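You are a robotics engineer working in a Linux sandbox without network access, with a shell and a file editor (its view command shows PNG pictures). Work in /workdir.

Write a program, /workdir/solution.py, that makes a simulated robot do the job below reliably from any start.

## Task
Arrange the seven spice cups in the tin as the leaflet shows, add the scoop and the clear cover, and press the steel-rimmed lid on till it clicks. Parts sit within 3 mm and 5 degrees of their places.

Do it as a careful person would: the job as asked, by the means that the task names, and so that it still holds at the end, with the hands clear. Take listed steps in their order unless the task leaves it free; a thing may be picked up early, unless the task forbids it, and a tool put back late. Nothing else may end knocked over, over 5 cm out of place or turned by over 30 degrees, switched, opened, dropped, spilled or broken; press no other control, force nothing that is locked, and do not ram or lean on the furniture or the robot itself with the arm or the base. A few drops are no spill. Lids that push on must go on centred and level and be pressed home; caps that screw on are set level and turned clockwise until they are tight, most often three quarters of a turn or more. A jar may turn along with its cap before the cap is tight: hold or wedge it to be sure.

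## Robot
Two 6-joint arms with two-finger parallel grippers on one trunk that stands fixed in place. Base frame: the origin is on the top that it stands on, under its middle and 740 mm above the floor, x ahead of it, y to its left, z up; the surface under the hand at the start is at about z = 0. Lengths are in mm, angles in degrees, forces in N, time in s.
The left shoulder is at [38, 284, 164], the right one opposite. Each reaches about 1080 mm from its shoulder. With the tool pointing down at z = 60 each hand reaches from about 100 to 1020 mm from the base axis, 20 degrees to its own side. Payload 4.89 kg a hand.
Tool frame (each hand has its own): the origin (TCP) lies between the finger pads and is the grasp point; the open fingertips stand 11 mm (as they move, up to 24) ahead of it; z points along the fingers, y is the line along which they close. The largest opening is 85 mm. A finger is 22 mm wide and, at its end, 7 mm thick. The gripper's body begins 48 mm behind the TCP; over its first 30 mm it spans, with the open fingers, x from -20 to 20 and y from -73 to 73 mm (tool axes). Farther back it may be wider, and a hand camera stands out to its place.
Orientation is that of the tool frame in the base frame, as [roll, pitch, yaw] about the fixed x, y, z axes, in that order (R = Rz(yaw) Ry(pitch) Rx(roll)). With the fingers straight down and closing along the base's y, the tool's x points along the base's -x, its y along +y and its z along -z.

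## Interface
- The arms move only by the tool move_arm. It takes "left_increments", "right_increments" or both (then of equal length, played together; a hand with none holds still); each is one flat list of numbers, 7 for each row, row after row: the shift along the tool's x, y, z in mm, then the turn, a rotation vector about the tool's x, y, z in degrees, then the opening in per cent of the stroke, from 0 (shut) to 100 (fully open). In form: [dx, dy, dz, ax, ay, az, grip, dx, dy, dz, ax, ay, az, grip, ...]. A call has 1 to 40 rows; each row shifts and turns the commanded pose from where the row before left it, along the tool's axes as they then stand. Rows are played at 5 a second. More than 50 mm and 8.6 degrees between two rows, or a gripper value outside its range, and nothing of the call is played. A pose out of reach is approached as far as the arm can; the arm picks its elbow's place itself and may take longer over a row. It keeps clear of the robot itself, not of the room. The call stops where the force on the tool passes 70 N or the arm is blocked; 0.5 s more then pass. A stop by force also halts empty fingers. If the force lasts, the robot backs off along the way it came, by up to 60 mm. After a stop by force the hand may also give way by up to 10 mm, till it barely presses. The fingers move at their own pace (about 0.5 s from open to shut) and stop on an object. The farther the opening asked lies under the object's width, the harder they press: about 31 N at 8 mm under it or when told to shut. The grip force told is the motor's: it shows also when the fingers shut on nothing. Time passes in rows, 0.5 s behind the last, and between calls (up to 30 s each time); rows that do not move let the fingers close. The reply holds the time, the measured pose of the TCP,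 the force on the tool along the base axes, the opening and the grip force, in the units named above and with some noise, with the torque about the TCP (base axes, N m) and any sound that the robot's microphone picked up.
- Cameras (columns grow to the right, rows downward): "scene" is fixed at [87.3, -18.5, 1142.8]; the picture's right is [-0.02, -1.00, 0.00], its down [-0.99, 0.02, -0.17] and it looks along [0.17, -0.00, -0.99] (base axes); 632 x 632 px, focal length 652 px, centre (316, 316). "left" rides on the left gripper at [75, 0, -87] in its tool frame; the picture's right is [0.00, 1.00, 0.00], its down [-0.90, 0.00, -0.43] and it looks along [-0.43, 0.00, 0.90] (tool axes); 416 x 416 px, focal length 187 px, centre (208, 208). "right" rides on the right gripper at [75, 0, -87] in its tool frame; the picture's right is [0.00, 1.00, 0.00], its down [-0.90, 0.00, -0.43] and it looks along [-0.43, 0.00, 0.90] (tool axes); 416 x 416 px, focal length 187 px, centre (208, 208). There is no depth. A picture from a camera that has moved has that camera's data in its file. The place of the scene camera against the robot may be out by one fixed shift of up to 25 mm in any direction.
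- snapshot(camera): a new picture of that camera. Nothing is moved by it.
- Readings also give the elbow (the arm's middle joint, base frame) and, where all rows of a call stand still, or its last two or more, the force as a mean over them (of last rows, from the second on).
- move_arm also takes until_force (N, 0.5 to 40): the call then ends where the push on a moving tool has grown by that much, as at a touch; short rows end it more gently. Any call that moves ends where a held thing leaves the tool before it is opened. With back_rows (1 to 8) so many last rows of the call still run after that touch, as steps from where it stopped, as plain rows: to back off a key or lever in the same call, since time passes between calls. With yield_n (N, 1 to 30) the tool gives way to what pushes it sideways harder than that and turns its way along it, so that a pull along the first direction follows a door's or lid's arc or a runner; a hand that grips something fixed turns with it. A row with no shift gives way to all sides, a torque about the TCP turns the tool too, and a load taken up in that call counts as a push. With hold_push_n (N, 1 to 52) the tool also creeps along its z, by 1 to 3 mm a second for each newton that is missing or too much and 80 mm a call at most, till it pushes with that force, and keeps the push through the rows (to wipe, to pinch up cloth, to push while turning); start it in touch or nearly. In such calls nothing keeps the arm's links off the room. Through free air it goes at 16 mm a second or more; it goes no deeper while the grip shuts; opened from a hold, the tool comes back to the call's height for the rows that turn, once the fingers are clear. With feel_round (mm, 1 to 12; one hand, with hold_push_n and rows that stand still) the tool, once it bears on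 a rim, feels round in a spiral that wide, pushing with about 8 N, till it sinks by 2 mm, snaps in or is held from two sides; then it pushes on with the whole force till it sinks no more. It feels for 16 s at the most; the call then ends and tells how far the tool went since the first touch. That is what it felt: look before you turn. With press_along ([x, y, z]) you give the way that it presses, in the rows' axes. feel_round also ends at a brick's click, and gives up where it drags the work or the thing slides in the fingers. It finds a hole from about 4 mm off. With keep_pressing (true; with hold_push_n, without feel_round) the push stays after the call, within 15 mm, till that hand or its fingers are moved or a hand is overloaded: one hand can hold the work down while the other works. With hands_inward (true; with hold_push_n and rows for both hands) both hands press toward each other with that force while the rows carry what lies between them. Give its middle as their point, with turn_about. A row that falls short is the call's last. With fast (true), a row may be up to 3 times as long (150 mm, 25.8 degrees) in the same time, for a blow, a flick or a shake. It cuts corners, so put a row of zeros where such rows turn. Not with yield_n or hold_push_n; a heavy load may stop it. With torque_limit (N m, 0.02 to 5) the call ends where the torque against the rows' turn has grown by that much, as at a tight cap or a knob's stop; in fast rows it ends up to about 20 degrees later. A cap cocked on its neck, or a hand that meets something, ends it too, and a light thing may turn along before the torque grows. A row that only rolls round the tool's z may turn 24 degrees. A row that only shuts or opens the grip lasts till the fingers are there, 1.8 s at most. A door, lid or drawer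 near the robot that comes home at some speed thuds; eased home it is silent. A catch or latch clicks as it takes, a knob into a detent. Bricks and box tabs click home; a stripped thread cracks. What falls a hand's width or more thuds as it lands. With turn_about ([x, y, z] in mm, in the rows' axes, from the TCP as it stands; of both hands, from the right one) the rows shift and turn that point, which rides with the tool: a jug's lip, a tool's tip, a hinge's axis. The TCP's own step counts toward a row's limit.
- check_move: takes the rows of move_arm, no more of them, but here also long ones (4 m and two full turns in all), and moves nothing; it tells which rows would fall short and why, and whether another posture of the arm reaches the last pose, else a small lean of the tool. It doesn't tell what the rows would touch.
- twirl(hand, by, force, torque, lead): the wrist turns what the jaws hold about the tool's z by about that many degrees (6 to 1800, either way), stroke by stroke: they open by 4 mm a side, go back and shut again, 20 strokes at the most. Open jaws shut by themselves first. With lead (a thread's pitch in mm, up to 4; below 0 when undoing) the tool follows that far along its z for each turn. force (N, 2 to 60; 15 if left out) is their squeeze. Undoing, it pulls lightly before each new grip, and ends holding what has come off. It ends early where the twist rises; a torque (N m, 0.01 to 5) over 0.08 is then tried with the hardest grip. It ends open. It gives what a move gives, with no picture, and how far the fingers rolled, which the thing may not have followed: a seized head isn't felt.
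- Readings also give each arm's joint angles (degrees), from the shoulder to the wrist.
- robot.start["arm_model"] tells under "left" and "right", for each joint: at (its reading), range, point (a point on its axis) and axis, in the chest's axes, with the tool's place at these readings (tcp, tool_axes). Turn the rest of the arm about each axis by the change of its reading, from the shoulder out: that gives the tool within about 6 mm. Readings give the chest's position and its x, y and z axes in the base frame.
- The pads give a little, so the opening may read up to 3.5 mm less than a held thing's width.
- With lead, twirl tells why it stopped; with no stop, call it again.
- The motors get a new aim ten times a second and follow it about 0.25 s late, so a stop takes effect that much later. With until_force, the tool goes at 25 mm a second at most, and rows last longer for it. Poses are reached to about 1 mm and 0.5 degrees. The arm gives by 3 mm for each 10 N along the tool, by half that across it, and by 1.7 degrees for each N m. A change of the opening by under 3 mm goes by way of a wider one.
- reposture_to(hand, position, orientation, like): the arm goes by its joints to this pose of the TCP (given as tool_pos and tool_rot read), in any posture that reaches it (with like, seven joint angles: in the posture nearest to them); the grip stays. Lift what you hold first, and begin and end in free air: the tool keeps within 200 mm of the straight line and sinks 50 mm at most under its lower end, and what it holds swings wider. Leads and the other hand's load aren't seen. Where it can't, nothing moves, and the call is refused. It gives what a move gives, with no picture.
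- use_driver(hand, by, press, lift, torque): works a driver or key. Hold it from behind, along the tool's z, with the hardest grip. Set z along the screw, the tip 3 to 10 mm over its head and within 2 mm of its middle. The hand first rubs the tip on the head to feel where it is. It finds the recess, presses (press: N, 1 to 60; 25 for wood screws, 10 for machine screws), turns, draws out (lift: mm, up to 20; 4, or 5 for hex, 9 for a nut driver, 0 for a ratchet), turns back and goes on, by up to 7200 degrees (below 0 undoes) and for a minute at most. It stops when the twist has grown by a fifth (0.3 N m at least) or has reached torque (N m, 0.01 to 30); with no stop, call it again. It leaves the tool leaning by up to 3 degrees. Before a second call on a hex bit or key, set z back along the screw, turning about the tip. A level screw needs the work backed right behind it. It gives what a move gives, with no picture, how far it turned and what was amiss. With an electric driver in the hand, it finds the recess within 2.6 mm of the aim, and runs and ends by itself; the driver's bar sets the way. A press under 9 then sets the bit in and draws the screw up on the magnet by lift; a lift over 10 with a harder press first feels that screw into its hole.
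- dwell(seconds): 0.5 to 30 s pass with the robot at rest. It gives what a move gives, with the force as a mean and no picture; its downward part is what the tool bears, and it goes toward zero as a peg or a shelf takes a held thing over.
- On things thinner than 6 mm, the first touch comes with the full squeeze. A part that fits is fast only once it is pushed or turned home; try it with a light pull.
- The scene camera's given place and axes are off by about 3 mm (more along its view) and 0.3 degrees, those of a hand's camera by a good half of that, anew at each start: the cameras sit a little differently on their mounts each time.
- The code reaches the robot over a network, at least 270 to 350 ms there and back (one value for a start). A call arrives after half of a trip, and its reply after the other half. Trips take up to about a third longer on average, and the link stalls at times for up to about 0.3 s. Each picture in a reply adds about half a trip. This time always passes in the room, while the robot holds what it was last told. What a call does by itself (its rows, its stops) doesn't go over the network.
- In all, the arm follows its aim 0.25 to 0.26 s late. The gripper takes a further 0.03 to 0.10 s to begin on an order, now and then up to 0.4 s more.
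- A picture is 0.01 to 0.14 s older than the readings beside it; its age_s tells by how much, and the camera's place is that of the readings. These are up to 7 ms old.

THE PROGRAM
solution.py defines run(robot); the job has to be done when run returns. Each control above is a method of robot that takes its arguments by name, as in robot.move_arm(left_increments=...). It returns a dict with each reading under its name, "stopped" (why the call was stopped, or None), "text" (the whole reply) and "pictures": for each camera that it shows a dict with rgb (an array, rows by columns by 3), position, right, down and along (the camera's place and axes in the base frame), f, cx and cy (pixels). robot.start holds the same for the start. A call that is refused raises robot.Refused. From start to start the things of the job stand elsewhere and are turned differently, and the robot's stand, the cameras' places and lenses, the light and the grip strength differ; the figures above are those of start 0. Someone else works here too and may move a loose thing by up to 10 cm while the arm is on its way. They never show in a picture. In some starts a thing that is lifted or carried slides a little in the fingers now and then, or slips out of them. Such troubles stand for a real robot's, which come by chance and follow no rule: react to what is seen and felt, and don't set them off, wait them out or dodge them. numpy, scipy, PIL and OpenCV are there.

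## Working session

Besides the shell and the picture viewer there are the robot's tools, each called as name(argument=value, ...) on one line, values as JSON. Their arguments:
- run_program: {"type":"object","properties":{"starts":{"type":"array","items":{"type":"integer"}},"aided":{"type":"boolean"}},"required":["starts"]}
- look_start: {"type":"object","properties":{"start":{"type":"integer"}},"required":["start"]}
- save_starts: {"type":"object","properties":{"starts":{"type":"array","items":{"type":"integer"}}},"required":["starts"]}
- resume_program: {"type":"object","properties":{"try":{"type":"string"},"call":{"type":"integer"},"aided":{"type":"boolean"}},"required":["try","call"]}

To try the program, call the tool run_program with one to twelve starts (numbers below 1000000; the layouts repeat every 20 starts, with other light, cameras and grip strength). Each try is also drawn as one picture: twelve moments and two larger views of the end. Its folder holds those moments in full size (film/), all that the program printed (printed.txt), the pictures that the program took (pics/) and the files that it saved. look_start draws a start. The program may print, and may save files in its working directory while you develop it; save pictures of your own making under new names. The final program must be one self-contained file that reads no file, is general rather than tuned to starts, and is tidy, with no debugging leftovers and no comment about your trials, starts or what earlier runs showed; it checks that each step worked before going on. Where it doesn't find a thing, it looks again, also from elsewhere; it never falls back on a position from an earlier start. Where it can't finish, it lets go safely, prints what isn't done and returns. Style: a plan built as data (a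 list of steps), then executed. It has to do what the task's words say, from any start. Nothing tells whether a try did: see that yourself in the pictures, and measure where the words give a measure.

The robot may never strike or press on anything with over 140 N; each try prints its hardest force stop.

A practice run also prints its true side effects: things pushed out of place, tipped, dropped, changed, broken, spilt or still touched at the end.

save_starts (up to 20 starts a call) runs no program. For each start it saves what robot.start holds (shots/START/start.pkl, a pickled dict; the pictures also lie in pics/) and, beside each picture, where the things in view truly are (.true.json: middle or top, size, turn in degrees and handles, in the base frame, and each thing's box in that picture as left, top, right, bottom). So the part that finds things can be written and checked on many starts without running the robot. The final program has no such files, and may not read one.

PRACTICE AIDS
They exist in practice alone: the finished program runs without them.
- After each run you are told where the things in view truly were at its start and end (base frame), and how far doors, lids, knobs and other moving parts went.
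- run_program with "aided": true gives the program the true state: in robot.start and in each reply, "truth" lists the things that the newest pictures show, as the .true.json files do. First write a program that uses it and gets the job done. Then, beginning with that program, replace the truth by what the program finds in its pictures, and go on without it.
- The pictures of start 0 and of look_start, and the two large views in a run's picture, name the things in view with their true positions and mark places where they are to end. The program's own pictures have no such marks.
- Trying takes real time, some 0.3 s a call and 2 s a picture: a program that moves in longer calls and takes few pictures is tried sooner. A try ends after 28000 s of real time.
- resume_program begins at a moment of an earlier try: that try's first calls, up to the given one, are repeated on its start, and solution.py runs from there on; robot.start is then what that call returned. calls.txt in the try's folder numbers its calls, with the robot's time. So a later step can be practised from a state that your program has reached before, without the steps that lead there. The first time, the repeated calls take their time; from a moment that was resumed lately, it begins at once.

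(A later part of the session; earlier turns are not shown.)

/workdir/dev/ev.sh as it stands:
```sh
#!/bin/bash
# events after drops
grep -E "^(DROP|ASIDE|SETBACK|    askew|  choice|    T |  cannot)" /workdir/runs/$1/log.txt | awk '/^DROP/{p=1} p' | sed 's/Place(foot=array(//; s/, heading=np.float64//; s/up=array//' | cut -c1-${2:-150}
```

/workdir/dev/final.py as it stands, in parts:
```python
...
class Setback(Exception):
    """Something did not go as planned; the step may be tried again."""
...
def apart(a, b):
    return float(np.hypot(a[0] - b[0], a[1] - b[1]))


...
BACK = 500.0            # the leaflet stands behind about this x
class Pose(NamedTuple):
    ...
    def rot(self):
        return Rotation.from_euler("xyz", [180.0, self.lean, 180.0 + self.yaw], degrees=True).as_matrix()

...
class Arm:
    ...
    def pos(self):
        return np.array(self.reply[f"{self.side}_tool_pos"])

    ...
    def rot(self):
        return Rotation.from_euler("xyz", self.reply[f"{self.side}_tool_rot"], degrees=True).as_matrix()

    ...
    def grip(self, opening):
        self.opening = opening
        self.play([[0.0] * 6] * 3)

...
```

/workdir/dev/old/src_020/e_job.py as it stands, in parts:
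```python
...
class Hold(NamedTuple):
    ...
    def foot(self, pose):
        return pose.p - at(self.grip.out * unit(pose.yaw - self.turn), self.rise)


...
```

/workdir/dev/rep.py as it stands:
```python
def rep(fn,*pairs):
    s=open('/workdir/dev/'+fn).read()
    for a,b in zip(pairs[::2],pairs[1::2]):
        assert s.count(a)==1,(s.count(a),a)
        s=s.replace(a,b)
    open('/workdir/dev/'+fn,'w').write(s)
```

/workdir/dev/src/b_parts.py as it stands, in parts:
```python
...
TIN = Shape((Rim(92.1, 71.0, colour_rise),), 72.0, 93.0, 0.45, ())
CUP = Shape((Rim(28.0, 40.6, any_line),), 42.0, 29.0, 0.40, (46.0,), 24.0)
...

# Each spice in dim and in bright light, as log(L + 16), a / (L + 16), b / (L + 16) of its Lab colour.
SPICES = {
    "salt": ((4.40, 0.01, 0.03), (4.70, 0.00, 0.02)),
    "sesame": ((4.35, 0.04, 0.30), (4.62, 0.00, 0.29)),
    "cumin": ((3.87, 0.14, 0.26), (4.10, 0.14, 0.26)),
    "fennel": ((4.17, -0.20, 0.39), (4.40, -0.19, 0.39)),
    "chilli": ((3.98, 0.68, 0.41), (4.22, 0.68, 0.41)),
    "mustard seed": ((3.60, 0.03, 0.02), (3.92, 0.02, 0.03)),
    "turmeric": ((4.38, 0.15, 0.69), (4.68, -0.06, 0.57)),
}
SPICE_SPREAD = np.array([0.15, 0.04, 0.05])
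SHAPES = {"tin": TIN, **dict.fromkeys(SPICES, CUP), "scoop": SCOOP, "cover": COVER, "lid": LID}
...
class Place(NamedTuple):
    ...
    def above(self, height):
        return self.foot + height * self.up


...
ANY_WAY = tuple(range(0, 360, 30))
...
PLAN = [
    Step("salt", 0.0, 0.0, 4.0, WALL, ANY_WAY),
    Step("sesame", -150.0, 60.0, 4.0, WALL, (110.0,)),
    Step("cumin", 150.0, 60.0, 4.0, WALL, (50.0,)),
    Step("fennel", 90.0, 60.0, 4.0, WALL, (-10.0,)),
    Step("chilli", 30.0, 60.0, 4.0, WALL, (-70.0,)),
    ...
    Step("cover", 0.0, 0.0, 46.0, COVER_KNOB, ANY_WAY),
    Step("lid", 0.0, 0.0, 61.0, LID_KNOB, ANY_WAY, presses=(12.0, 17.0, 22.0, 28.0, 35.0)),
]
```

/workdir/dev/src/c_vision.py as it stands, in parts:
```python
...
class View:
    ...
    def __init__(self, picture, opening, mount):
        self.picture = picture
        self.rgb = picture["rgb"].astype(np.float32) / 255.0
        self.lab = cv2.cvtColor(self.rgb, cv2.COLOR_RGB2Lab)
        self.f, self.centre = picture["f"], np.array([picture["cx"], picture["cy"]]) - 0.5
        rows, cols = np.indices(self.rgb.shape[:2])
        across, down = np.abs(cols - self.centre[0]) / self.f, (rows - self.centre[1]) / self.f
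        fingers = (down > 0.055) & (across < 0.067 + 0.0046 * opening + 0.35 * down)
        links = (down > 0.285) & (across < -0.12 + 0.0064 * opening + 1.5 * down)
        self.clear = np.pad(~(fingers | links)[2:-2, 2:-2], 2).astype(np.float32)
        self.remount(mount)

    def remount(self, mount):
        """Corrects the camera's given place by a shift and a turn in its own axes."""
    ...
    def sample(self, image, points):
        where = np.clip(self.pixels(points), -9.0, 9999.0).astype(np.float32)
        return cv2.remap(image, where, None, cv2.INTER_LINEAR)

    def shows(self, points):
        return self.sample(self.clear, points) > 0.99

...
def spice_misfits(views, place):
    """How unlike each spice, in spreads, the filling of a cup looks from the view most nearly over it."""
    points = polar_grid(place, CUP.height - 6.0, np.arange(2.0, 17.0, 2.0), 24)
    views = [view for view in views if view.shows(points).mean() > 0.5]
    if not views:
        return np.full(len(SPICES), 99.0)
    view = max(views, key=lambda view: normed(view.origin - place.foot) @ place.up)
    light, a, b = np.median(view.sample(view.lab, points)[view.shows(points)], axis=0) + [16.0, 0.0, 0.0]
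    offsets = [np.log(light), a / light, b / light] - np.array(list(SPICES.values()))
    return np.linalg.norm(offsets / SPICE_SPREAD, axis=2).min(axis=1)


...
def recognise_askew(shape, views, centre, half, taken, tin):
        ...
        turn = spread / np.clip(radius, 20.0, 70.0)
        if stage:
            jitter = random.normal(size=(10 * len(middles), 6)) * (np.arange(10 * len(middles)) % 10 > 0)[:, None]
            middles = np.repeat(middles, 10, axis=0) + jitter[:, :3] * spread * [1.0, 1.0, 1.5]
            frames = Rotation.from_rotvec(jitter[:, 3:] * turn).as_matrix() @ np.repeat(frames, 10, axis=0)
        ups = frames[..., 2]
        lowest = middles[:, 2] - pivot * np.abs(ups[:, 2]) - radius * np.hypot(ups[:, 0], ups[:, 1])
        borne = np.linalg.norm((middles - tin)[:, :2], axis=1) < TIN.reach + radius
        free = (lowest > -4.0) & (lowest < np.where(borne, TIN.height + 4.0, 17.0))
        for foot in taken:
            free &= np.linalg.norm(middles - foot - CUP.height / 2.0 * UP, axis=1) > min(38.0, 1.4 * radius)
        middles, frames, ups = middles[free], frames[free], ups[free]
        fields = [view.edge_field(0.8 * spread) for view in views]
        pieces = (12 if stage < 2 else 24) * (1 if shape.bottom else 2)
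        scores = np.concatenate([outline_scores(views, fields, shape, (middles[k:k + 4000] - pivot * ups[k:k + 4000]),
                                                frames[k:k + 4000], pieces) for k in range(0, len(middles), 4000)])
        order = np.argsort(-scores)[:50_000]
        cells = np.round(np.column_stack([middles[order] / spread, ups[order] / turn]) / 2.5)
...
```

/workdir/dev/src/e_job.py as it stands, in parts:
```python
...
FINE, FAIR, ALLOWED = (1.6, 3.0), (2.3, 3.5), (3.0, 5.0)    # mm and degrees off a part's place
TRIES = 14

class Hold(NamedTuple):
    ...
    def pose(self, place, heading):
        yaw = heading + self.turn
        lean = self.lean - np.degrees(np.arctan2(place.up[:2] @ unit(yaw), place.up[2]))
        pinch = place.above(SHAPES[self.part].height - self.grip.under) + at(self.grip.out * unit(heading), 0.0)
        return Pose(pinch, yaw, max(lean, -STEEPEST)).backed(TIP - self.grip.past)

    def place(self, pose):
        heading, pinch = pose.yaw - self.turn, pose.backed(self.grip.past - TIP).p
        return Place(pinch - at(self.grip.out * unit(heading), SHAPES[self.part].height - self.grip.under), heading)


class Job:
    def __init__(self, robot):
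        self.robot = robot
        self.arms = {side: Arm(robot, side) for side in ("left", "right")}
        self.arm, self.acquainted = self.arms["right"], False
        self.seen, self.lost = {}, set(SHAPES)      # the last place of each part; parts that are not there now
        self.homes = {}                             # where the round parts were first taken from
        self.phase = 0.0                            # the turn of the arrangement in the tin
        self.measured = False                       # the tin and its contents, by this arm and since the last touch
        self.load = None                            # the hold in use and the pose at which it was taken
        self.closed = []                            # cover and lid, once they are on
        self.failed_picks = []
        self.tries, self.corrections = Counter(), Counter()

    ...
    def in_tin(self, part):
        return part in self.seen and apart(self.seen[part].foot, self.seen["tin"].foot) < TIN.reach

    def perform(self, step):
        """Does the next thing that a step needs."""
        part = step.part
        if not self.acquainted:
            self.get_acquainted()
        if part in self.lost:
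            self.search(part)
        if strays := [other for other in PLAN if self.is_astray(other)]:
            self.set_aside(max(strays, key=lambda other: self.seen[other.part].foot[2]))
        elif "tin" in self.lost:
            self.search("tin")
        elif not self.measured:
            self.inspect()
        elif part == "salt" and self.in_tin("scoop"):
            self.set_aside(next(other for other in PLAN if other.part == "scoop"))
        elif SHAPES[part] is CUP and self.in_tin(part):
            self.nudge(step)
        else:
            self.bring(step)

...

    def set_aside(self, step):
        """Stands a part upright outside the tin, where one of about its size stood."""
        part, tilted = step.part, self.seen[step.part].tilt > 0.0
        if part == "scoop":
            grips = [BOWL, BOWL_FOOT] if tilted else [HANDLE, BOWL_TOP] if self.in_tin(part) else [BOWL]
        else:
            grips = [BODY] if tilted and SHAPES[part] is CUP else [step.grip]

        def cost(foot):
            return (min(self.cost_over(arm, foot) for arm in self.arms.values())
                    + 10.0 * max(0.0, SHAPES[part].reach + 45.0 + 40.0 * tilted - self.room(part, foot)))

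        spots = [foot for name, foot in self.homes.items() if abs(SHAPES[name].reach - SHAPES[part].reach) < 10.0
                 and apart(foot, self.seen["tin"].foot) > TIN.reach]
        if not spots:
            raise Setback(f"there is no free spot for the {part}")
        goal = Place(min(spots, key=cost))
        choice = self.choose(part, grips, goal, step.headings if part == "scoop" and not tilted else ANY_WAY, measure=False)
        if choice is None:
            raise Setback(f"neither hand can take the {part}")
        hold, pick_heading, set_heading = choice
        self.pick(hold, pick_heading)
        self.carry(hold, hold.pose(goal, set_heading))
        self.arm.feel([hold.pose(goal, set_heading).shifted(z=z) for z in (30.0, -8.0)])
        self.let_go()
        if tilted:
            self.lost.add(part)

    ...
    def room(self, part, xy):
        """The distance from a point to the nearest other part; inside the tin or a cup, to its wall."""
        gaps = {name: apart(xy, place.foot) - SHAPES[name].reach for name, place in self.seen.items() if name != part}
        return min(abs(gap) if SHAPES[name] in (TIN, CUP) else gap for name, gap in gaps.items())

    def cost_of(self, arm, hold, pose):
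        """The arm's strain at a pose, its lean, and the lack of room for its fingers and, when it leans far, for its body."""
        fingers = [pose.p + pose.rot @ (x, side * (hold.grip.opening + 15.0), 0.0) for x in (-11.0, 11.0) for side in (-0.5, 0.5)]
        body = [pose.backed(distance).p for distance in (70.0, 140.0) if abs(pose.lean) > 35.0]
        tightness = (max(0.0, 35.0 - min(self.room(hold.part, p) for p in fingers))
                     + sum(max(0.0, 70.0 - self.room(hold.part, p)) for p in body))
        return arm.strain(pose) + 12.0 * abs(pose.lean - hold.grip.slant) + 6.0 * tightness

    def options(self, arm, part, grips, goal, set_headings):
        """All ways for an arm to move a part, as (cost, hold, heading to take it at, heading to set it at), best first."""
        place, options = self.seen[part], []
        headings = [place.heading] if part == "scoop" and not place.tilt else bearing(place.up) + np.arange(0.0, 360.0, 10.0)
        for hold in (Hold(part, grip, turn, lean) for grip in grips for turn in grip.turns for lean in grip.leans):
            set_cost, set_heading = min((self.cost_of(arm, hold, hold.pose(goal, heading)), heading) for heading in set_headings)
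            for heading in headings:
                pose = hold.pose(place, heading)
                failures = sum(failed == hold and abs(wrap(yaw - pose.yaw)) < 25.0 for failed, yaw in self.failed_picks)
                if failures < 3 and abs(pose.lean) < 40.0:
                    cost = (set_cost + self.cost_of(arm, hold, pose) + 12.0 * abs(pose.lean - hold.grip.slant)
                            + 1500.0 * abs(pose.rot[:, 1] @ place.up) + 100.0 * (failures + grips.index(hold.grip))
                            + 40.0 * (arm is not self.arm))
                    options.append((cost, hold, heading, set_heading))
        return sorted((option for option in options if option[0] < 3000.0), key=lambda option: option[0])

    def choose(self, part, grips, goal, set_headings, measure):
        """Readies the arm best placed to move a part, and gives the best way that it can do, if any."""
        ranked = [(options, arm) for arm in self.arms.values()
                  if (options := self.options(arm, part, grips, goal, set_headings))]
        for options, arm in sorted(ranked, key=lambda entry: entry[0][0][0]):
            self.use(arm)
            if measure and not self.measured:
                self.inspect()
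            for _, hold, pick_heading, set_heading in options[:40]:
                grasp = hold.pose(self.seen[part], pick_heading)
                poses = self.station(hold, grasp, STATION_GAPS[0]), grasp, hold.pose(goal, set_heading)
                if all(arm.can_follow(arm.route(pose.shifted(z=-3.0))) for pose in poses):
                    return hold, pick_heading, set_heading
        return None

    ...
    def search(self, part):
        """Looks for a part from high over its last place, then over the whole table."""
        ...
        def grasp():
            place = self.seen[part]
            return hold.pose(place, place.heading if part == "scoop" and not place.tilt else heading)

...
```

```bash
cd /workdir/dev; sed -n 290,560p src/e_job.py; cat tail.py
```

```text
            shift = at(found["tin"].foot - self.seen["tin"].foot, 0.0)
            for part in [part for part in self.seen if self.in_tin(part)]:
                self.seen[part] = self.seen[part]._replace(foot=self.seen[part].foot + shift)
        self.seen.update(found)
        self.lost -= set(found)

    def get_acquainted(self):
        """Looks over the table, finds the tin, calibrates the camera on it and then finds the rest."""
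        views = []
        for stations in SURVEYS:
            views += self.tour(stations)
            self.note(recognise(["tin"], views, TABLE_MIDDLE, TABLE_HALF))
            if "tin" not in self.lost:
                break
        else:
            raise Setback("the tin was not found")
        self.calibrate()
        for view in views:
            view.remount(self.arm.mount)
        for parts in (list(SPICES), ["scoop"], ["cover"], ["lid"]):
            self.note(recognise(parts, views, TABLE_MIDDLE, TABLE_HALF))
        self.acquainted = True

    def cups_besides(self, part):
        return [self.seen[spice].foot for spice in SPICES if part not in (spice, "tin") and spice not in self.lost]

    def spot(self, part, views, half=LOOK_ROUND):
        """Seeks a part round its last place; tells how far from there it is, which is endless if it is not seen."""
        foot = self.seen[part].foot
        near_tin = apart(foot, self.seen["tin"].foot) < TIN.reach + 30.0
        self.lost.add(part)
        found = recognise([part], views, foot, half, (GROUND, *SHAPES[part].perches * near_tin), self.cups_besides(part))
        self.note(found)
        return apart(foot, found[part].foot) if found else np.inf

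    def shows_tin_unmoved(self, view):
        place, share = fit_rims([view], TIN, self.seen["tin"])
        return share > 0.45 and apart(place.foot, self.seen["tin"].foot) < (4.0 if self.arm.calibrated else 8.0)

    def search(self, part):
        """Looks for a part from high over its last place, then over the whole table."""
        if part in self.seen:
            foot = self.seen[part].foot
            self.use(min(self.arms.values(), key=lambda arm: self.cost_over(arm, foot)))
            over = np.minimum(foot[:2], (BACK - 30.0, np.inf))
            if views := self.views_from([self.arm.pose_over(over, 230.0, twist) for twist in (-100.0, 0.0, 100.0)]):
                self.spot(part, views, 180.0)
                if part != "tin" and (part in self.lost or not stands_level(views, SHAPES[part], self.seen[part])):
                    self.seek_askew(part, views, foot)
        views = []
        for stations in reversed(SURVEYS):
            if part in self.lost:
                views += self.tour(stations)
                self.note(recognise([part], views, TABLE_MIDDLE, TABLE_HALF, taken=self.cups_besides(part)))
        if part in self.lost:
            raise Setback(f"the {part} was not found")

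    def seek_askew(self, part, views, last):
        """Looks at a part that may have fallen over from all sides, first round its last place, then round the best guess."""
        shape, place = SHAPES[part], Place(last)
        for half in (170.0, 30.0):
            poses = [self.arm.pose_over(place.foot, 175.0, twist) for twist, _ in INSPECTION]
            poses = [pose.shifted(-60.0 * unit(pose.yaw)) for pose in poses]
            views = views + self.views_from([pose._replace(lean=25.0) for pose in poses if self.arm.strain(pose) < 200.0])
            place, score = recognise_askew(shape, views, place.foot, half, self.cups_besides(part), self.seen["tin"].foot)
        if score < 0.35 or place.foot[0] > BACK + 70.0:
            self.seen[part] = Place(last)
            self.lost.add(part)
        elif not shape.bottom:
            self.note({part: fit_rims(views, shape, place, askew=True)[0]})
        else:
            self.note({part: place})
            if place.tilt < 15.0 and self.spot(part, views, 15.0) == np.inf:
                self.note({part: place})

    def circle_tin(self, stations):
        """Views of the tin from stations round it, begun anew if it is moved meanwhile."""
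        arm = self.arm
        arm.opening = 0.0
        for _ in range(4):
            poses = [arm.pose_over(self.seen["tin"].foot, z, twist) for twist, z in stations]
            views = []
            for pose in poses if wrap(arm.pose.yaw - arm.relaxed_yaw(arm.aim)) < 0.0 else poses[::-1]:
                arm.travel(pose)
                views.append(arm.look())
                if not self.shows_tin_unmoved(views[-1]) and self.spot("tin", views[-1:]) > 14.0:
                    break
            else:
                return views
            if "tin" in self.lost:
                break
        raise Setback("the tin is not where it was")

    def calibrate(self):
        mount, share = fit_mount(self.circle_tin(CALIBRATION), self.seen["tin"])
        if share < 0.3:
            raise Setback(f"the {self.arm.side} camera's views of the tin do not agree")
        self.arm.mount, self.arm.calibrated = mount, True

    def inspect(self):
        """Measures the tin and, while it is open, the parts in it."""
        if not self.arm.calibrated:
            self.calibrate()
        views = self.circle_tin(INSPECTION)
        place, share = fit_rims(views, TIN, self.seen["tin"])
        if share < 0.3:
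            raise Setback("the views of the tin do not agree")
        tin = at(place.foot, 0.0)
        self.note({"tin": Place(tin)})
        for group, floors in ((SPICES, (4.0,)), (["scoop"], SCOOP.perches)):
            parts = [part for part in group if self.in_tin(part)]
            if parts and not self.closed:
                self.lost.update(parts)
                self.note(recognise(parts, views, tin, 70.0, floors))
        turns = [wrap(bearing(self.seen[step.part].foot - tin) - step.direction - self.phase) for step in PLAN
                 if SHAPES[step.part] is CUP and step.distance and self.in_tin(step.part) and step.part not in self.lost]
        if turns and abs(np.median(turns)) > 2.2 / np.sqrt(len(turns)):
            self.phase += np.median(turns)
        self.measured = True

    # ---- handling

    def holds(self, hold):
        return abs(self.arm.width - hold.grip.width) < 2.5

    def station(self, hold, grasp, gap):
        """A pose over a grasp from which the fingers do not hide the part."""
        stand_off = max(0.0, hold.overhang + 20.0 - gap * np.tan(np.radians(31.0 + grasp.lean)))
        pose = grasp.shifted(stand_off * unit(grasp.yaw), hold.depth + gap)
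        over_wall = abs(apart(pose.p, self.seen["tin"].foot) - TIN.reach) < 45.0
        return pose.at_least(TIN.height + TIP + 8.0) if over_wall else pose

    def approach(self, hold, heading):
        """Goes down toward a part and, if it stands level, measures it on the way; gives the pose to grip it at."""
        arm, part = self.arm, hold.part

        def grasp():
            place = self.seen[part]
            return hold.pose(place, place.heading if part == "scoop" and not place.tilt else heading)

        arm.travel(self.station(hold, grasp(), STATION_GAPS[0]))
        if self.seen[part].tilt > 0.0:
            return grasp()
        views = [arm.look()]
        if self.measured and self.in_tin(part) and self.shows_tin_unmoved(views[0]):
            return grasp()
        if self.spot(part, views) > 15.0:
            raise Setback("it is not where it was")
        lower = self.station(hold, grasp(), STATION_GAPS[1])
        if arm.can_follow([lower]):
            if arm.feel([lower], step=5.0):
                raise Setback("something is in the hand's way")
            views.append(arm.look())
            if self.spot(part, views[1:]) > 4.0:
                raise Setback("it is not where it was")
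            self.note({part: fit_rims(views, SHAPES[part], self.seen[part])[0]})
        return grasp()

    def pick(self, hold, heading):
        arm, part = self.arm, hold.part
        opening = arm.opening = min(hold.grip.opening, hold.grip.release + 3.0) if self.in_tin(part) else hold.grip.opening
        self.failed_picks.append((hold, heading + hold.turn))
        grasp = self.approach(hold, heading)
        ready = grasp.backed(hold.depth + 4.0)
        if arm.feel([ready.at_least(arm.aim[2]), ready, grasp]) and arm.pos[2] > grasp.p[2] + 0.3 * hold.depth:
            self.lost.add(part)
            raise Setback("the fingers met something on the way down")
        arm.grip(0.0)
        if not self.holds(hold):
            arm.grip(opening)
            self.lost.add(part)
            raise Setback("the fingers did not close on it")
        self.failed_picks.pop()
        self.load = hold, grasp
        if part != "scoop":
            self.homes.setdefault(part, self.seen[part].foot)

    def carry(self, hold, target):
        """Takes the load to over a target, round other parts where that is not much farther."""
        arm, height, reach = self.arm, CARRY_FOOT + hold.rise, SHAPES[hold.part].reach
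        arm.rise(height + reach * abs(np.sin(np.radians(arm.pose.lean - hold.lean))))
        arc = arm.swing(arm.pose, target.at_least(height), 12)
        aside = unit(bearing(target.p - arm.aim) + 90.0) * np.sin(np.radians(np.r_[0:181:15, 180]))[:, None]

        def cost(poses):
            feet = [hold.place(pose).foot for pose in (arm.pose, *poses)]
            return sum(apart(a, b) * (1.0 + 4.0 * (self.room(hold.part, b) < reach + 10.0)
                                      + 0.5 * max(0.0, b[0] + reach - BACK)) for a, b in zip(feet, feet[1:]))

        ways = [[pose.shifted(bulge * side) for pose, side in zip(arc, aside)] for bulge in range(-120, 121, 30)]
        way = next((way for way in sorted(ways, key=cost) if arm.can_follow(way)), None)
        if way is None:
            raise Setback("there is no way to carry it")
        arm.follow(way)
        if not self.holds(hold):
            raise Setback("it is no longer in the fingers")

    def clear_of_cups(self, step):
        """A step's place, shifted a little away from the walls of cups that crowd it."""
        foot = self.goal(step).foot
        if step.part == "scoop":
            foot = foot + at(0.5 * (self.seen["salt"].foot - self.seen["tin"].foot)[:2], 0.0)
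        if SHAPES[step.part] is CUP:
            others = [self.seen[spice].foot for spice in SPICES if spice != step.part and self.in_tin(spice)]
            for _ in range(2):
                foot = foot + sum(at(0.5 * max(0.0, CUP_SPACING - apart(foot, other)) * unit(bearing(foot - other)), 0.0)
                                  for other in others)
        return Place(foot)

    def last_look(self, hold, target):
        """Checks over the tin that it has not moved or, where the load hides it, how the load sits in the fingers."""
        view, shape = self.arm.look(), SHAPES[hold.part]
        if shape in (CUP, SCOOP):
            if not self.shows_tin_unmoved(view):
                raise Setback("the tin is not where it was")
            return target
        expected = hold.place(self.arm.pose._replace(p=self.arm.pos)).foot
        place, share = max((fit_rims([view], shape, Place(expected - slide * UP)) for slide in (0.0, 4.0, 8.0)),
                           key=lambda fit: fit[1])
        if share < 0.3:
            raise Setback("it does not sit level in the fingers")
        return target._replace(p=target.p + expected - place.foot)

    def seat(self, hold, target):
        """Lowers the load till it touches; if it is caught on an edge, tries a little to each side."""
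        lowest, highest = hold.grip.seating
        for offset in (np.zeros(2), *(1.8 * unit(np.array([0.0, 180.0, 90.0, 270.0])))):
            pose = target.shifted(offset)
            stops = [pose.shifted(z=z) for z in (52.0, 32.0, 16.0, lowest + 10.0, lowest) if pose.p[2] + z < self.arm.aim[2] - 2.0]
            if not self.arm.feel([pose.at_least(self.arm.aim[2] - 1.0), *stops], force=3.0, step=2.5) and lowest < 0.0:
                raise Setback("it met nothing where it should stand")
            if self.arm.pos[2] < pose.p[2] + highest:
                return
            self.arm.follow([self.arm.pose.shifted(z=8.0)], 4.0)
        raise Setback("it is caught above its place")

    def let_go(self):
        """Eases the squeeze before opening, so that the fingers do not spring apart."""
        hold, _ = self.load
        self.arm.grip(max(0.0, self.arm.width - 2.7))
        self.arm.grip(hold.grip.release)
        self.seen[hold.part], self.load, self.measured = hold.place(self.arm.pose), None, False
        self.arm.rise(TRAVEL_Z)

    def nudge(self, step):
        """Pushes a cup to its place from inside, with the fingers shut."""
        arm, cup, goal = self.arm, self.seen[step.part].foot, self.goal(step).foot
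        way, z = bearing(goal - cup), step.floor + CUP.height + TIP - 10.0
        start = min((Pose(at(cup, z), yaw) for yaw in (way, way + 180.0)), key=arm.strain)
        end = start._replace(p=at(goal[:2] + NUDGE_REACH * unit(way), z))
        self.corrections[step.part] += 1
        arm.opening = 0.0
        arm.travel(start.at_least(TIN.height + TIP + 15.0))
        if arm.feel([start.shifted(z=20.0), start]):
            raise Setback("the fingers met something on the way down")
        arm.feel([end.shifted(-6.0 * unit(way)), end], force=3.0, step=1.5)
        arm.follow([arm.pose.shifted(-10.0 * unit(way))], 4.0)
        arm.rise(TRAVEL_Z)
        self.seen[step.part] = Place(goal)
        self.inspect()


def run(robot):
    job = Job(robot)
    job.execute()
    try:
        job.arm.rise(SURVEY_Z)
    except Setback as trouble:
        print(f"while taking the hand away: {trouble}")
    left = [step.part for step in job.remaining()]
    print("Not done: " + ", ".join(left) if left else "The tin is filled and its lid has clicked home.")


# ======== development tail
import pickle as _pk, sys as _sys, time as _time
np.set_printoptions(suppress=True,precision=1,linewidth=200)
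_LOG=open('log.txt','w'); _S=dict(n=0,truth={},t0=_time.process_time())
_TN={'tin':'round spice tin','scoop':'spice scoop','cover':'clear inner cover','lid':'steel-rimmed lid',**{s:s+' cup' for s in SPICES}}
def _log(*a): print(*a,file=_LOG,flush=True)
def _true(part):
    t=_S['truth'].get(_TN[part])
    if not t: return None
    c=np.r_[t['centre'][:2],t['foot_top_z'][0]]
    if part=='scoop': c[:2]-=12*unit(t['yaw'])
    return c
def _wrap(cls,name,after=None,before=None):
    f=getattr(cls,name)
    def g(self,*a,**k):
        if before: before(self,*a,**k)
        r=f(self,*a,**k)
        if after: after(self,r,*a,**k)
        return r
    setattr(cls,name,g)
def _moved(arm,ok,rows,**opt):
    r=arm.reply; ex=[f'{k}={r[k]}' for k in r if k not in arm.robot.start and 'joints allow' not in k and 'stop' not in k and 'mean' not in k]
    _log('  m',r['clock'],arm.side[0],len(rows),{k:v for k,v in opt.items() if k!='press_along'} or '',arm.pos,round(bearing(arm.rot[:,1])-90,1),'w',arm.width,'F',r[arm.side+'_ft_force'],(r['stopped'] or '')[:130].replace('the force on the tool changed by as much as was asked; the commanded pose now lies on the row','TOUCH'),*ex)
_wrap(Arm,'play',_moved)
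def _look(arm):
    r=arm.robot.snapshot(camera=arm.side); pic=r['pictures'][arm.side]; p=dict(pic); f=_sys._getframe(1); tag=[]
    while f:
        if f.f_code.co_name not in('g','run','execute','perform','_run') and f.f_globals is globals(): tag.append(f.f_code.co_name)
        f=f.f_back
    p.update(tag=' '.join(tag[:2]+[_S.get('part','')]),side=arm.side,pos=arm.pos,rot=arm.rot,width=arm.width,mount=arm.mount,clock=arm.reply['clock'],truth={t['name']:t for t in r.get('truth',[])})
    for n,t in p['truth'].items():
        o=_S['truth'].get(n)
        if o and 'cloth' not in n and (np.abs(np.subtract(o['centre'],t['centre'])).max()>1.5 or abs(o.get('tilt',0)-t.get('tilt',0))>1): _log('    T',n,t['centre'],t.get('yaw'),t.get('tilt'))
    _S['truth'].update(p['truth']); p['rgb']=cv2.imencode('.png',p['rgb'])[1].tobytes()
    with open(f"pics{_S['n']//80}.pk",'ab') as fh: _pk.dump(p,fh)
    _log('  pic',_S['n'],p['tag']); _S['n']+=1
    return View(pic,arm.width,arm.mount)
Arm.look=_look
_wrap(Arm,'can_follow',lambda arm,ok,poses: ok or _log('  cannot',arm.side,poses[-1]))
def _noted(job,r,found):
    for k,v in found.items():
        t=_true(k); _log('    see',k,v.foot,v.heading if k=='scoop' else f'tilt {v.tilt:.0f} {bearing(v.up):.0f}' if v.tilt else '','' if t is None else f'err {v.foot-t}')
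_wrap(Job,'note',_noted)
def _perf(job,step): _S['part']=step.part; _log('STEP',step.part,job.tries[step.part])
_wrap(Job,'perform',before=_perf)
_wrap(Job,'set_aside',before=lambda job,step: (print('aside',step.part),_log('ASIDE',step.part,job.seen[step.part])))
_wrap(Job,'choose',lambda job,r,*a,**k: _log('  choice',job.arm.side,r and np.array([r[0].grip.out,r[0].turn,r[0].lean,r[1],r[2]])))
_wrap(Job,'calibrate',lambda job,r: _log('  mount',job.arm.side,job.arm.mount.round(2).tolist()))
_wrap(Job,'last_look',lambda job,r,hold,target: _log('  target',r.p,'shift',r.p-target.p))
_wrap(Job,'seat',lambda job,r,hold,target: _log('  seated',hold.part,job.arm.pos-target.p))
_wrap(Job,'nudge',before=lambda job,step: (print('nudge',step.part,job.error(step)[0].round(1)),_log('NUDGE',step.part)))
_wrap(Job,'recover',before=lambda job: _log('SETBACK',_sys.exc_info()[1]))
def _insp(job,r):
    _log('  ERR',round(job.phase,1),*[f"{s.part[:4]} {(job.seen[s.part].foot-job.goal(s).foot)}"+(f' {job.error(s)[1]}' if s.part=='scoop' else '')+('LOST' if s.part in job.lost else '') for s in PLAN[:8] if job.in_tin(s.part)])
_wrap(Job,'inspect',_insp)
_fit=fit_rims
def fit_rims(views,shape,foot,askew=False):
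    r=_fit(views,shape,foot,askew)
    if r[1]<.3 and not askew: _log('    low share',shape.reach,round(r[1],2),len(views))
    return r
_rec=recognise; _mis=spice_misfits; _circ=EdgeMap.circles
def recognise(parts,views,centre,half,floors=(GROUND,),taken=()):
    _S['c']=[]; r=_rec(parts,views,centre,half,floors,taken); out=[]
    for k in parts:
        if k not in r: out.append(f'{k} MISSING'); continue
        s=max([s for s,xy in _S['c'] if apart(xy,r[k].foot)<6]+[0]); o=f'{k[:4]} {s:.2f}'
        if k in SPICES:
            m=_mis(views,r[k]); i=list(SPICES).index(k); o+=f' {m[i]:.1f}/{np.delete(m,i).min():.1f}'
        if k=='scoop': o+=f" h{EdgeMap(views,r[k].foot,45,r[k].foot[2]+15.3,.7).handle(r[k].foot)[0]:.2f}"
        out.append(o)
    rest=max([s for s,xy in _S['c'] if all(apart(xy,v.foot)>=6 for v in r.values())]+[0])
    _log('    rec',len(views),' | '.join(out),f'rest {rest:.2f}'); return r
def _c(self,shape,count): r=_circ(self,shape,count); _S.setdefault('c',[]).extend(r); return r
EdgeMap.circles=_c
_ask=recognise_askew
def recognise_askew(shape,views,centre,half,taken,tin):
    t0=_time.process_time(); p,s=_ask(shape,views,centre,half,taken,tin)
    near=min((t for t in _S['truth'].values()),key=lambda t:np.linalg.norm(p.above(shape.height/2)-t['centre']))
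    _log('    askew',len(views),half,f'score {s:.2f} tilt {p.tilt:.0f} {bearing(p.up):.0f}',p.foot,'|',near['name'],p.above(shape.height/2)-near['centre'],near.get('tilt'),f'{_time.process_time()-t0:.0f}s'); return p,s
_run=run
def run(robot):
    try: _run(robot)
    finally: _log('END cpu',_time.process_time()-_S['t0'])
```

```bash
cd /workdir/dev; cat col5.py; echo ------; cat col6.py; echo -----; cat col2.py; echo ----; cat rep.py; cat pics.py; ls ../runs | tail -15
```

```text
from col2 import *
import col2
good=np.array([not any(t in d['tag'] for t in('press','drop','DROP','search','askew')) and not(d['st']==3 and d['i']>95) and d['up']>.85 for d in D]); print(good.sum())
D=[d for d,g in zip(D,good) if g]; rgb,sp,ref=rgb[good],sp[good],ref[good]
def table(F):
    T=[]
    for s in range(7):
        f=F[sp==s]; q=np.percentile(f[:,0],[2,25,75,98])
        T.append([np.median(f[(f[:,0]>=q[0])&(f[:,0]<=q[1])],0),np.median(f[(f[:,0]>=q[2])&(f[:,0]<=q[3])],0)])
    return np.array(T)
def ev(F,T,spread,name):
    M=np.linalg.norm((F[:,None,None]-T[None])/spread,axis=3).min(2); own=M[np.arange(len(F)),sp]; M[np.arange(len(F)),sp]=99; oth=M.min(1)
    print(name,'own',np.percentile(own,[50,90,99,99.9,100]).round(1),'margin',np.percentile(oth-own,[0,.1,1,10]).round(1),'wrong',(oth<own).sum())
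    return own,oth,M
ev(feat(rgb),np.array(list(SPICES.values())),SPICE_SPREAD,'now')
g=ref[:,0]
for e in (.6,.75,1.,.85):
    F=feat(np.clip(rgb*(g.mean(1,keepdims=True)/g)**e,0,1)); T=table(F); own,oth,M=ev(F,T,SPICE_SPREAD,f'wb{e}')
print({n:t.round(2).tolist() for n,t in zip(names,T.astype(float))})
for s in range(7): print(names[s],np.percentile(F[sp==s],[.3,50,99.7],axis=0).T.round(2).ravel())
for i in np.argsort(oth-own)[:40:2]: print(D[i]['st'],D[i]['side'],D[i]['i'],D[i]['tag'],D[i]['sp'],'>',names[M[i].argmin()],own[i].round(1),oth[i].round(1),F[i].round(2),round(D[i]['up'],2))
F=feat(np.clip(rgb*(g.mean(1,keepdims=True)/g)**.75,0,1))
T=[]
for s in range(7):
    f=F[sp==s]; q=np.percentile(f[:,0],[.5,10,40,60,(97 if s==6 else 90),99.9]); T.append([np.median(f[(f[:,0]>=a)&(f[:,0]<=b)],0) for a,b in q.reshape(3,2)])
T=np.array(T); print({n:t.round(2).tolist() for n,t in zip(names,T.astype(float))}); own,oth,M=ev(F,T.round(2),SPICE_SPREAD,'three')
------
from pics import load
import final; from final import *
TN={'tin':'round spice tin','cover':'clear inner cover','lid':'steel-rimmed lid','scoop':'spice scoop'}
def wb(p,mode):
    rgb=p['rgb'].astype(np.float32); g=rgb[-60:,158:258].mean((0,1)); gain=((g.mean() if mode==1 else g.max())/g)**.75
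    return dict(p,rgb=np.clip(rgb*gain,0,255)) if mode else p
for run in ('37.107','34.36','28.30','36.113','26.15','35.5','36.115'):
    try: P=load(run)
    except Exception: continue
    for part,tag in (('tin','circle_tin inspect'),('lid','approach pick lid'),('cover','approach pick cover'),('scoop','approach pick scoop')):
        out=[]
        Q=[p for p in P if tag in p['tag'] and TN[part] in p['truth']][:24]
        if not Q: continue
        for mode in (0,1,2):
            r=[]
            for p in Q:
                t=p['truth'][TN[part]]; c=np.r_[t['centre'][:2],t['foot_top_z'][0]]
                if part=='scoop': c[:2]-=12*unit(t['yaw'])
                pl,sh=fit_rims([View(wb(p,mode),p['width'],p['mount'])],SHAPES[part],Place(c)); r.append((sh,apart(pl.foot,c)))
            r=np.array(r); out.append(f'{r[:,0].mean():.2f}/{r[:,0].min():.2f} e{r[:,1].mean():.1f}')
        print(run,part,len(Q),' | '.join(out))
-----
import pickle,numpy as np,cv2,collections
from final import SPICES,SPICE_SPREAD
D=pickle.load(open('cols.pk','rb')); names=list(SPICES)
def feat(rgb):
    lab=cv2.cvtColor(np.asarray(rgb,np.float32).reshape(-1,1,3),cv2.COLOR_RGB2Lab)[:,0]+[16,0,0]
    return np.c_[np.log(lab[:,0]),lab[:,1]/lab[:,0],lab[:,2]/lab[:,0]]
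rgb=np.array([d['rgb'] for d in D]); sp=np.array([names.index(d['sp']) for d in D]); key=[(d['st'],d['side']) for d in D]
ref=np.array([d['ref'] for d in D]); w=np.array([d['w'] for d in D])
if __name__=='__main__':
    K=sorted(set(key)); ki=np.array([K.index(k) for k in key])
    F=feat(rgb)
    for r in range(3):
        c=np.log(ref[:,r]); c=np.c_[c[:,0]-c[:,1],c[:,2]-c[:,1],c[:,1]]
        m=np.array([np.median(c[ki==k],0) for k in range(len(K))])
        print('ref',r,'mean',m.mean(0).round(3),'between',m.std(0).round(3),'within',(c-m[ki]).std(0).round(3),'p99',np.percentile(np.abs(c-m[ki]),99,axis=0).round(3))
        s=np.log(rgb); s=np.c_[s[:,0]-s[:,1],s[:,2]-s[:,1],s[:,1]]
        ok=sp==0
        print('   salt chroma sd raw',s[ok].std(0).round(3),'after',(s-c)[ok].std(0).round(3),'after per-camera',(s-m[ki])[ok].std(0).round(3))
    s=np.log(rgb); res=[]
    for k in range(len(K)):
        ok=(ki==k)&(sp==0)
        if ok.any(): res.append((K[k],np.median(F[ok],0).round(2)))
    res.sort(key=lambda r:r[1][2]); print(res[:6],res[-6:])
----
def rep(fn,*pairs):
    s=open('/workdir/dev/'+fn).read()
    for a,b in zip(pairs[::2],pairs[1::2]):
        assert s.count(a)==1,(s.count(a),a)
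        s=s.replace(a,b)
    open('/workdir/dev/'+fn,'w').write(s)
import pickle,glob,sys,numpy as np,cv2
sys.path.insert(0,'/workdir/dev')
from mont import mont
def rundir(run):
    run=str(run)
    if '/' in run: return run
    a,_,b=run.partition('.')
    return glob.glob(f'/workdir/runs/{int(a):03d}_start{b or "*"}')[0]
def load(run):
    out=[]
    for fn in sorted(glob.glob(rundir(run)+'/pics*.pk')):
        with open(fn,'rb') as f:
            while True:
                try: p=pickle.load(f)
                except Exception: break
                if isinstance(p['rgb'],bytes): p['rgb']=cv2.imdecode(np.frombuffer(p['rgb'],np.uint8),1)
                out.append(p)
    return out
if __name__=='__main__':
    P=load(sys.argv[1]); idx=eval(sys.argv[2]); h=int(sys.argv[5]) if len(sys.argv)>5 else 416
    mont([cv2.putText(P[i]['rgb'][:h].copy(),f"{i} {P[i]['tag']}",(3,12),0,.45,(255,255,0),1) for i in idx],int(sys.argv[3]),'/workdir/dev/m.png',float(sys.argv[4]))
036_start115
036_start116
036_start117
036_start118
036_start119
037_start100
037_start101
037_start102
037_start103
037_start104
037_start105
037_start106
037_start107
037_start108
037_start109
```

```bash
cd /workdir/dev; cat > /tmp/e1.py <<'EOF'
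import sys; sys.path.insert(0,'/workdir/dev')
from rep import rep
rep('src/b_parts.py',
'''    "salt": ((4.40, 0.01, 0.03), (4.70, 0.00, 0.02)),
    "sesame": ((4.35, 0.04, 0.30), (4.62, 0.00, 0.29)),
    "cumin": ((3.87, 0.14, 0.26), (4.10, 0.14, 0.26)),
    "fennel": ((4.17, -0.20, 0.39), (4.40, -0.19, 0.39)),
    "chilli": ((3.98, 0.68, 0.41), (4.22, 0.68, 0.41)),
    "mustard seed": ((3.60, 0.03, 0.02), (3.92, 0.02, 0.03)),
    "turmeric": ((4.38, 0.15, 0.69), (4.68, -0.06, 0.57)),
''',
'''    "salt": ((4.40, -0.01, 0.00), (4.70, -0.01, 0.00)),
    "sesame": ((4.30, 0.01, 0.29), (4.58, 0.00, 0.28)),
    "cumin": ((3.86, 0.11, 0.24), (4.14, 0.11, 0.25)),
    "fennel": ((4.15, -0.22, 0.37), (4.42, -0.21, 0.37)),
    "chilli": ((3.94, 0.65, 0.38), (4.20, 0.65, 0.39)),
    "mustard seed": ((3.65, 0.01, 0.00), (3.92, 0.01, 0.00)),
    "turmeric": ((4.35, 0.11, 0.68), (4.58, 0.04, 0.65), (4.69, -0.13, 0.51)),
''',
'# Each spice in dim and in bright light, as','# Each spice from dim to bright light, as')
rep('src/c_vision.py',
'''        self.remount(mount)

    def remount''',
'''        grey = self.rgb[(down > 0.78) & (across < 0.27)].mean(axis=0)      # the gripper's body shows the colour cast
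        self.balance = (grey.mean() / grey) ** 0.75
        self.remount(mount)

    def remount''',
'''    light, a, b = np.median(view.sample(view.lab, points)[view.shows(points)], axis=0) + [16.0, 0.0, 0.0]
    offsets = [np.log(light), a / light, b / light] - np.array(list(SPICES.values()))
    return np.linalg.norm(offsets / SPICE_SPREAD, axis=2).min(axis=1)
''',
'''    rgb = np.minimum(np.median(view.sample(view.rgb, points)[view.shows(points)], axis=0) * view.balance, 1.0)
    light, a, b = cv2.cvtColor(rgb[None, None], cv2.COLOR_RGB2Lab)[0, 0] + [16.0, 0.0, 0.0]
    colour = np.array([np.log(light), a / light, b / light])
    return np.array([np.linalg.norm((colour - looks) / SPICE_SPREAD, axis=1).min() for looks in SPICES.values()])
''',
'''        free = (lowest > -4.0) & (lowest < np.where(borne, TIN.height + 4.0, 17.0))
''',
'''        free = (lowest > -4.0) & (lowest < np.where(borne, TIN.height + 4.0, 10.0)) & (middles[:, 0] < BACK + 70.0)
''')
rep('src/e_job.py',
'TRIES = 14','TRIES = 20',
'if score < 0.35 or place.foot[0] > BACK + 70.0:','if score < 0.35:',
'''        if turns and abs(np.median(turns))''',
'''        if len(turns) < 2 or np.ptp(turns) > 8.0:
            turns = [turn for turn in turns if abs(turn) < 8.0]
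        if turns and abs(np.median(turns))''',
'''        if not spots:
            raise Setback(f"there is no free spot for the {part}")
        goal = Place(min(spots, key=cost))
        choice = self.choose(part, grips, goal, step.headings if part == "scoop" and not tilted else ANY_WAY, measure=False)
        if choice is None:
            raise Setback(f"neither hand can take the {part}")
''',
'''        headings = step.headings if part == "scoop" and not tilted else ANY_WAY
        for goal in map(Place, sorted(spots, key=cost)):
            if self.room(part, goal.foot) > SHAPES[part].reach - 5.0 and (choice := self.choose(part, grips, goal, headings)):
                break
        else:
            raise Setback(f"neither hand can take the {part} to a free spot")
''',
'''    def choose(self, part, grips, goal, set_headings, measure):''','''    def choose(self, part, grips, goal, set_headings, measure=False):''',
'''                if failures < 3 and abs(pose.lean) < 40.0:
                    cost = (set_cost + self.cost_of(arm, hold, pose) + 12.0 * abs(pose.lean - hold.grip.slant)
                            + 1500.0 * abs(pose.rot[:, 1] @ place.up) + 100.0 * (failures + grips.index(hold.grip))
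                            + 40.0 * (arm is not self.arm))
''',
'''                skew = abs(pose.rot[:, 1] @ place.up)
                if failures < 3 and abs(pose.lean) < 40.0 and skew < 0.45:
                    cost = (set_cost + self.cost_of(arm, hold, pose) + 12.0 * abs(pose.lean - hold.grip.slant) + 1500.0 * skew
                            + 100.0 * (failures + grips.index(hold.grip)) + 40.0 * (arm is not self.arm))
''',
'arm.pos[2] > grasp.p[2] + 0.3 * hold.depth:','arm.pos[2] > grasp.p[2] + max(3.6, 0.3 * hold.depth):',
'''            self.set_aside(max(strays, key=lambda other: self.seen[other.part].foot[2]))
''',
'''            self.clear_away(max(strays, key=lambda other: self.seen[other.part].foot[2]))
''',
'''    def set_aside(self, step):
''',
'''    def clear_away(self, step):
        """Sets a stray part aside or, if it cannot be got at in the tin, first a cup next to it."""
        part = step.part
        self.clearings[part] += 1
        gaps = {other.part: apart(self.seen[other.part].foot, self.seen[part].above(SHAPES[part].height / 2.0)) for other in PLAN
                if SHAPES[other.part] is CUP and other is not step and self.in_tin(other.part) and other.part not in self.lost}
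        if self.in_tin(part) and self.clearings[part] > 2 and min(gaps.values(), default=np.inf) < 2.3 * CUP.reach:
            self.set_aside(STEPS[min(gaps, key=gaps.get)])
            self.clearings[part] -= 2
            self.search(part)
        else:
            self.set_aside(step)

    def set_aside(self, step):
''',
'''self.set_aside(next(other for other in PLAN if other.part == "scoop"))''','''self.set_aside(STEPS["scoop"])''',
'self.tries, self.corrections = Counter(), Counter()','self.tries, self.corrections, self.clearings = Counter(), Counter(), Counter()')
rep('src/b_parts.py','''28.0, 35.0)),
]
''','''28.0, 35.0)),
]
STEPS = {step.part: step for step in PLAN}
''')
EOF
python3 /tmp/e1.py && ./build.sh && cat x_drops.py | head -60; ./ev.sh 037_start104 | head -70
```

```text
1229 final.py

# ======== test: let things fall on the way, and go on with the real program
_rng=None; _drops=Counter(); _P=dict(cup=.25,scoop=1.,cover=.25,lid=.25)
_carry=Job.carry
def _dropping(job,hold,target):
    global _rng
    if _rng is None: _rng=np.random.default_rng(int(abs(job.robot.start['right_tool_pos'][0]*977+job.robot.start['left_tool_pos'][1]*131)))
    part=hold.part; arm=job.arm
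    if _sys._getframe(1).f_code.co_name!='bring' or _drops[part]: return _carry(job,hold,target)
    _drops[part]=1
    if _rng.random()>_P.get(part,_P['cup']): return _carry(job,hold,target)
    f=arm.follow
    def follow(poses,step=45.):
        if len(poses)!=14: return f(poses,step)
        way=[arm.pose]+poses; togo=_rng.uniform(15,120) if SHAPES[part] is CUP else _rng.uniform(20,200)
        L=np.cumsum([0]+[apart(hold.place(a).foot,hold.place(b).foot) for a,b in zip(way,way[1:])]); s=max(1,L[-1]-togo); k=int(np.searchsorted(L,s)); u=(s-L[k-1])/(L[k]-L[k-1])
        mid=Pose(way[k-1].p+u*(way[k].p-way[k-1].p),way[k-1].yaw+u*wrap(way[k].yaw-way[k-1].yaw),way[k].lean)
        f(way[1:k]+[mid]); arm.grip(hold.grip.opening+5); arm.grip(0.); _log('DROP',part,round(togo)); print('DROP',part)
    arm.follow=follow
    try: return _carry(job,hold,target)
    finally: del arm.follow
Job.carry=_dropping
DROP cumin 53
SETBACK it is no longer in the fingers
    T cumin cup [334.0, -38.0, 93.0] 11.0 0
ASIDE cumin [335.9, -39.7,  52.4]), heading=0.0, ([0., 0., 1.]))
  choice right [ 26.4  90.    0.  290.  300. ]
SETBACK something is in the hand's way
ASIDE cumin [341.7, -33.9,  42.8]), heading=0.0, ([0., 0., 1.]))
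  choice right [ 26.4 -90.    0.  110.  150. ]
    T cumin cup [334.0, -36.0, 93.0] 13.0 0
SETBACK the fingers met something on the way down
ASIDE cumin [336.2, -40. ,  55. ]), heading=0.0, ([0., 0., 1.]))
  choice right [ 26.4  90.    0.  320.  300. ]
SETBACK something is in the hand's way
  choice right [ 26.4 -90.    0.   80.   50. ]
SETBACK it is not where it was
ASIDE cumin [344. , -45.9,  37. ]), heading=0.0, ([0., 0., 1.]))
  choice right [ 26.4  90.    0.  250.  300. ]
SETBACK something is in the hand's way
ASIDE cumin [343.5, -36. ,  38.9]), heading=0.0, ([0., 0., 1.]))
  choice right [ 26.4 -90.    0.   40.  150. ]
    T cumin cup [180.0, -40.0, 29.0] 15.0 90
SETBACK it is not where it was
    askew 7 170.0 score 0.47 tilt 90 104 [185.4 -58.6  28.6] | cumin cup [ 0.2  1.7 -0.5] 90 20s
    askew 11 30.0 score 0.47 tilt 90 104 [184.8 -58.9  28.6] | cumin cup [-0.2  1.5 -0.4] 90 12s
ASIDE cumin [184.8, -58.9,  28.6]), heading=13.787608958869507, ([-0.2,  1. ,  0. ]))
  choice right [  0.  180.  -90.  103.8 120. ]
    T cumin cup [388.0, 98.0, 25.0] 92.0 0
  choice right [ 26.4 -90.    0.  140.   50. ]
    T cumin cup [321.0, -92.0, 109.0] 2.0 0
    T cumin cup [318.0, -90.0, 25.0] 2.0 0
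  choice right [ 26.4  90.    0.  330.  -10. ]
    T fennel cup [370.0, -60.0, 109.0] -4.0 0
    T fennel cup [370.0, -60.0, 25.0] -5.0 0
  choice right [ 26.4  90.    0.  320.  -70. ]
    T chilli cup [422.0, -92.0, 108.0] 59.0 0
    T chilli cup [423.0, -90.0, 25.0] 59.0 0
  choice right [  26.4   90.     0.   320.  -130. ]
    T mustard seed cup [423.0, -152.0, 108.0] 3.0 0
    T mustard seed cup [420.0, -150.0, 25.0] 3.0 0
    T mustard seed cup [422.0, -150.0, 25.0] 3.0 0
  choice right [  26.4  -90.     0.   150.  -166.5]
DROP turmeric 25
SETBACK it is no longer in the fingers
    T turmeric cup [370.0, -178.0, 38.0] 146.0 70
    T sesame cup [316.0, -148.0, 25.0] 49.0 0
    askew 7 170.0 score 0.38 tilt 66 -75 [ 366.8 -163.4   28.8] | turmeric cup [ 1.8 -3.8 -0.5] 70 19s
    askew 11 30.0 score 0.36 tilt 68 -75 [ 367.1 -162.5   28.9] | turmeric cup [ 2.2 -3.3 -1.2] 70 14s
ASIDE turmeric [ 367.1, -162.5,   28.9]), heading=-138.30254660328256, ([ 0.2, -0.9,  0.4]))
  choice right [  0.  180.  -60.  -74.8 300. ]
SETBACK the fingers met something on the way down
    askew 7 170.0 score 0.39 tilt 68 -74 [ 366.2 -162.3   28.3] | turmeric cup [ 1.6 -3.  -1.8] 69 18s
    askew 11 30.0 score 0.37 tilt 69 -75 [ 366.6 -161.9   28.8] | turmeric cup [ 1.8 -2.8 -1.6] 69 14s
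ASIDE turmeric [ 366.6, -161.9,   28.8]), heading=-159.87823465336396, ([ 0.2, -0.9,  0.4]))
  choice right [  0.  180.  -75.  -74.8 300. ]
SETBACK the fingers met something on the way down
    T salt cup [369.0, -122.0, 25.0] 72.0 0
    T cumin cup [318.0, -92.0, 25.0] 2.0 0
    T sesame cup [315.0, -150.0, 25.0] 49.0 0
    askew 7 170.0 score 0.38 tilt 71 -74 [ 365.2 -162.9   29.7] | turmeric cup [ 0.7 -2.9 -1.3] 69 18s
    askew 11 30.0 score 0.37 tilt 70 -74 [ 365.5 -162.8   29.3] | turmeric cup [ 0.9 -2.8 -1.3] 69 14s
ASIDE turmeric [ 365.5, -162.8,   29.3]), heading=-157.03551348571102, ([ 0.3, -0.9,  0.3]))
  choice right [  0.  180.  -75.  -74.2 300. ]
SETBACK the fingers met something on the way down
    askew 7 170.0 score 0.39 tilt 66 -74 [ 365.9 -164.7   28.7] | turmeric cup [ 2.3 -3.2 -0.9] 69 18s
    askew 11 30.0 score 0.37 tilt 67 -75 [ 366.5 -164.8   29.3] | turmeric cup [ 2.5 -3.4 -0.4] 69 15s
ASIDE turmeric [ 366.5, -164.8,   29.3]), heading=-137.09320637786968, ([ 0.2, -0.9,  0.4]))
  choice right [  0. 180. -60. -75. 300.]
SETBACK the fingers met something on the way down
    askew 7 170.0 score 0.38 tilt 67 -75 [ 366.  -164.5   28.9] | turmeric cup [ 2.  -3.1 -0.9] 69 19s
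    askew 11 30.0 score 0.36 tilt 67 -75 [ 366.1 -164.1   29.4] | turmeric cup [ 2.2 -2.7 -0.3] 69 15s
```

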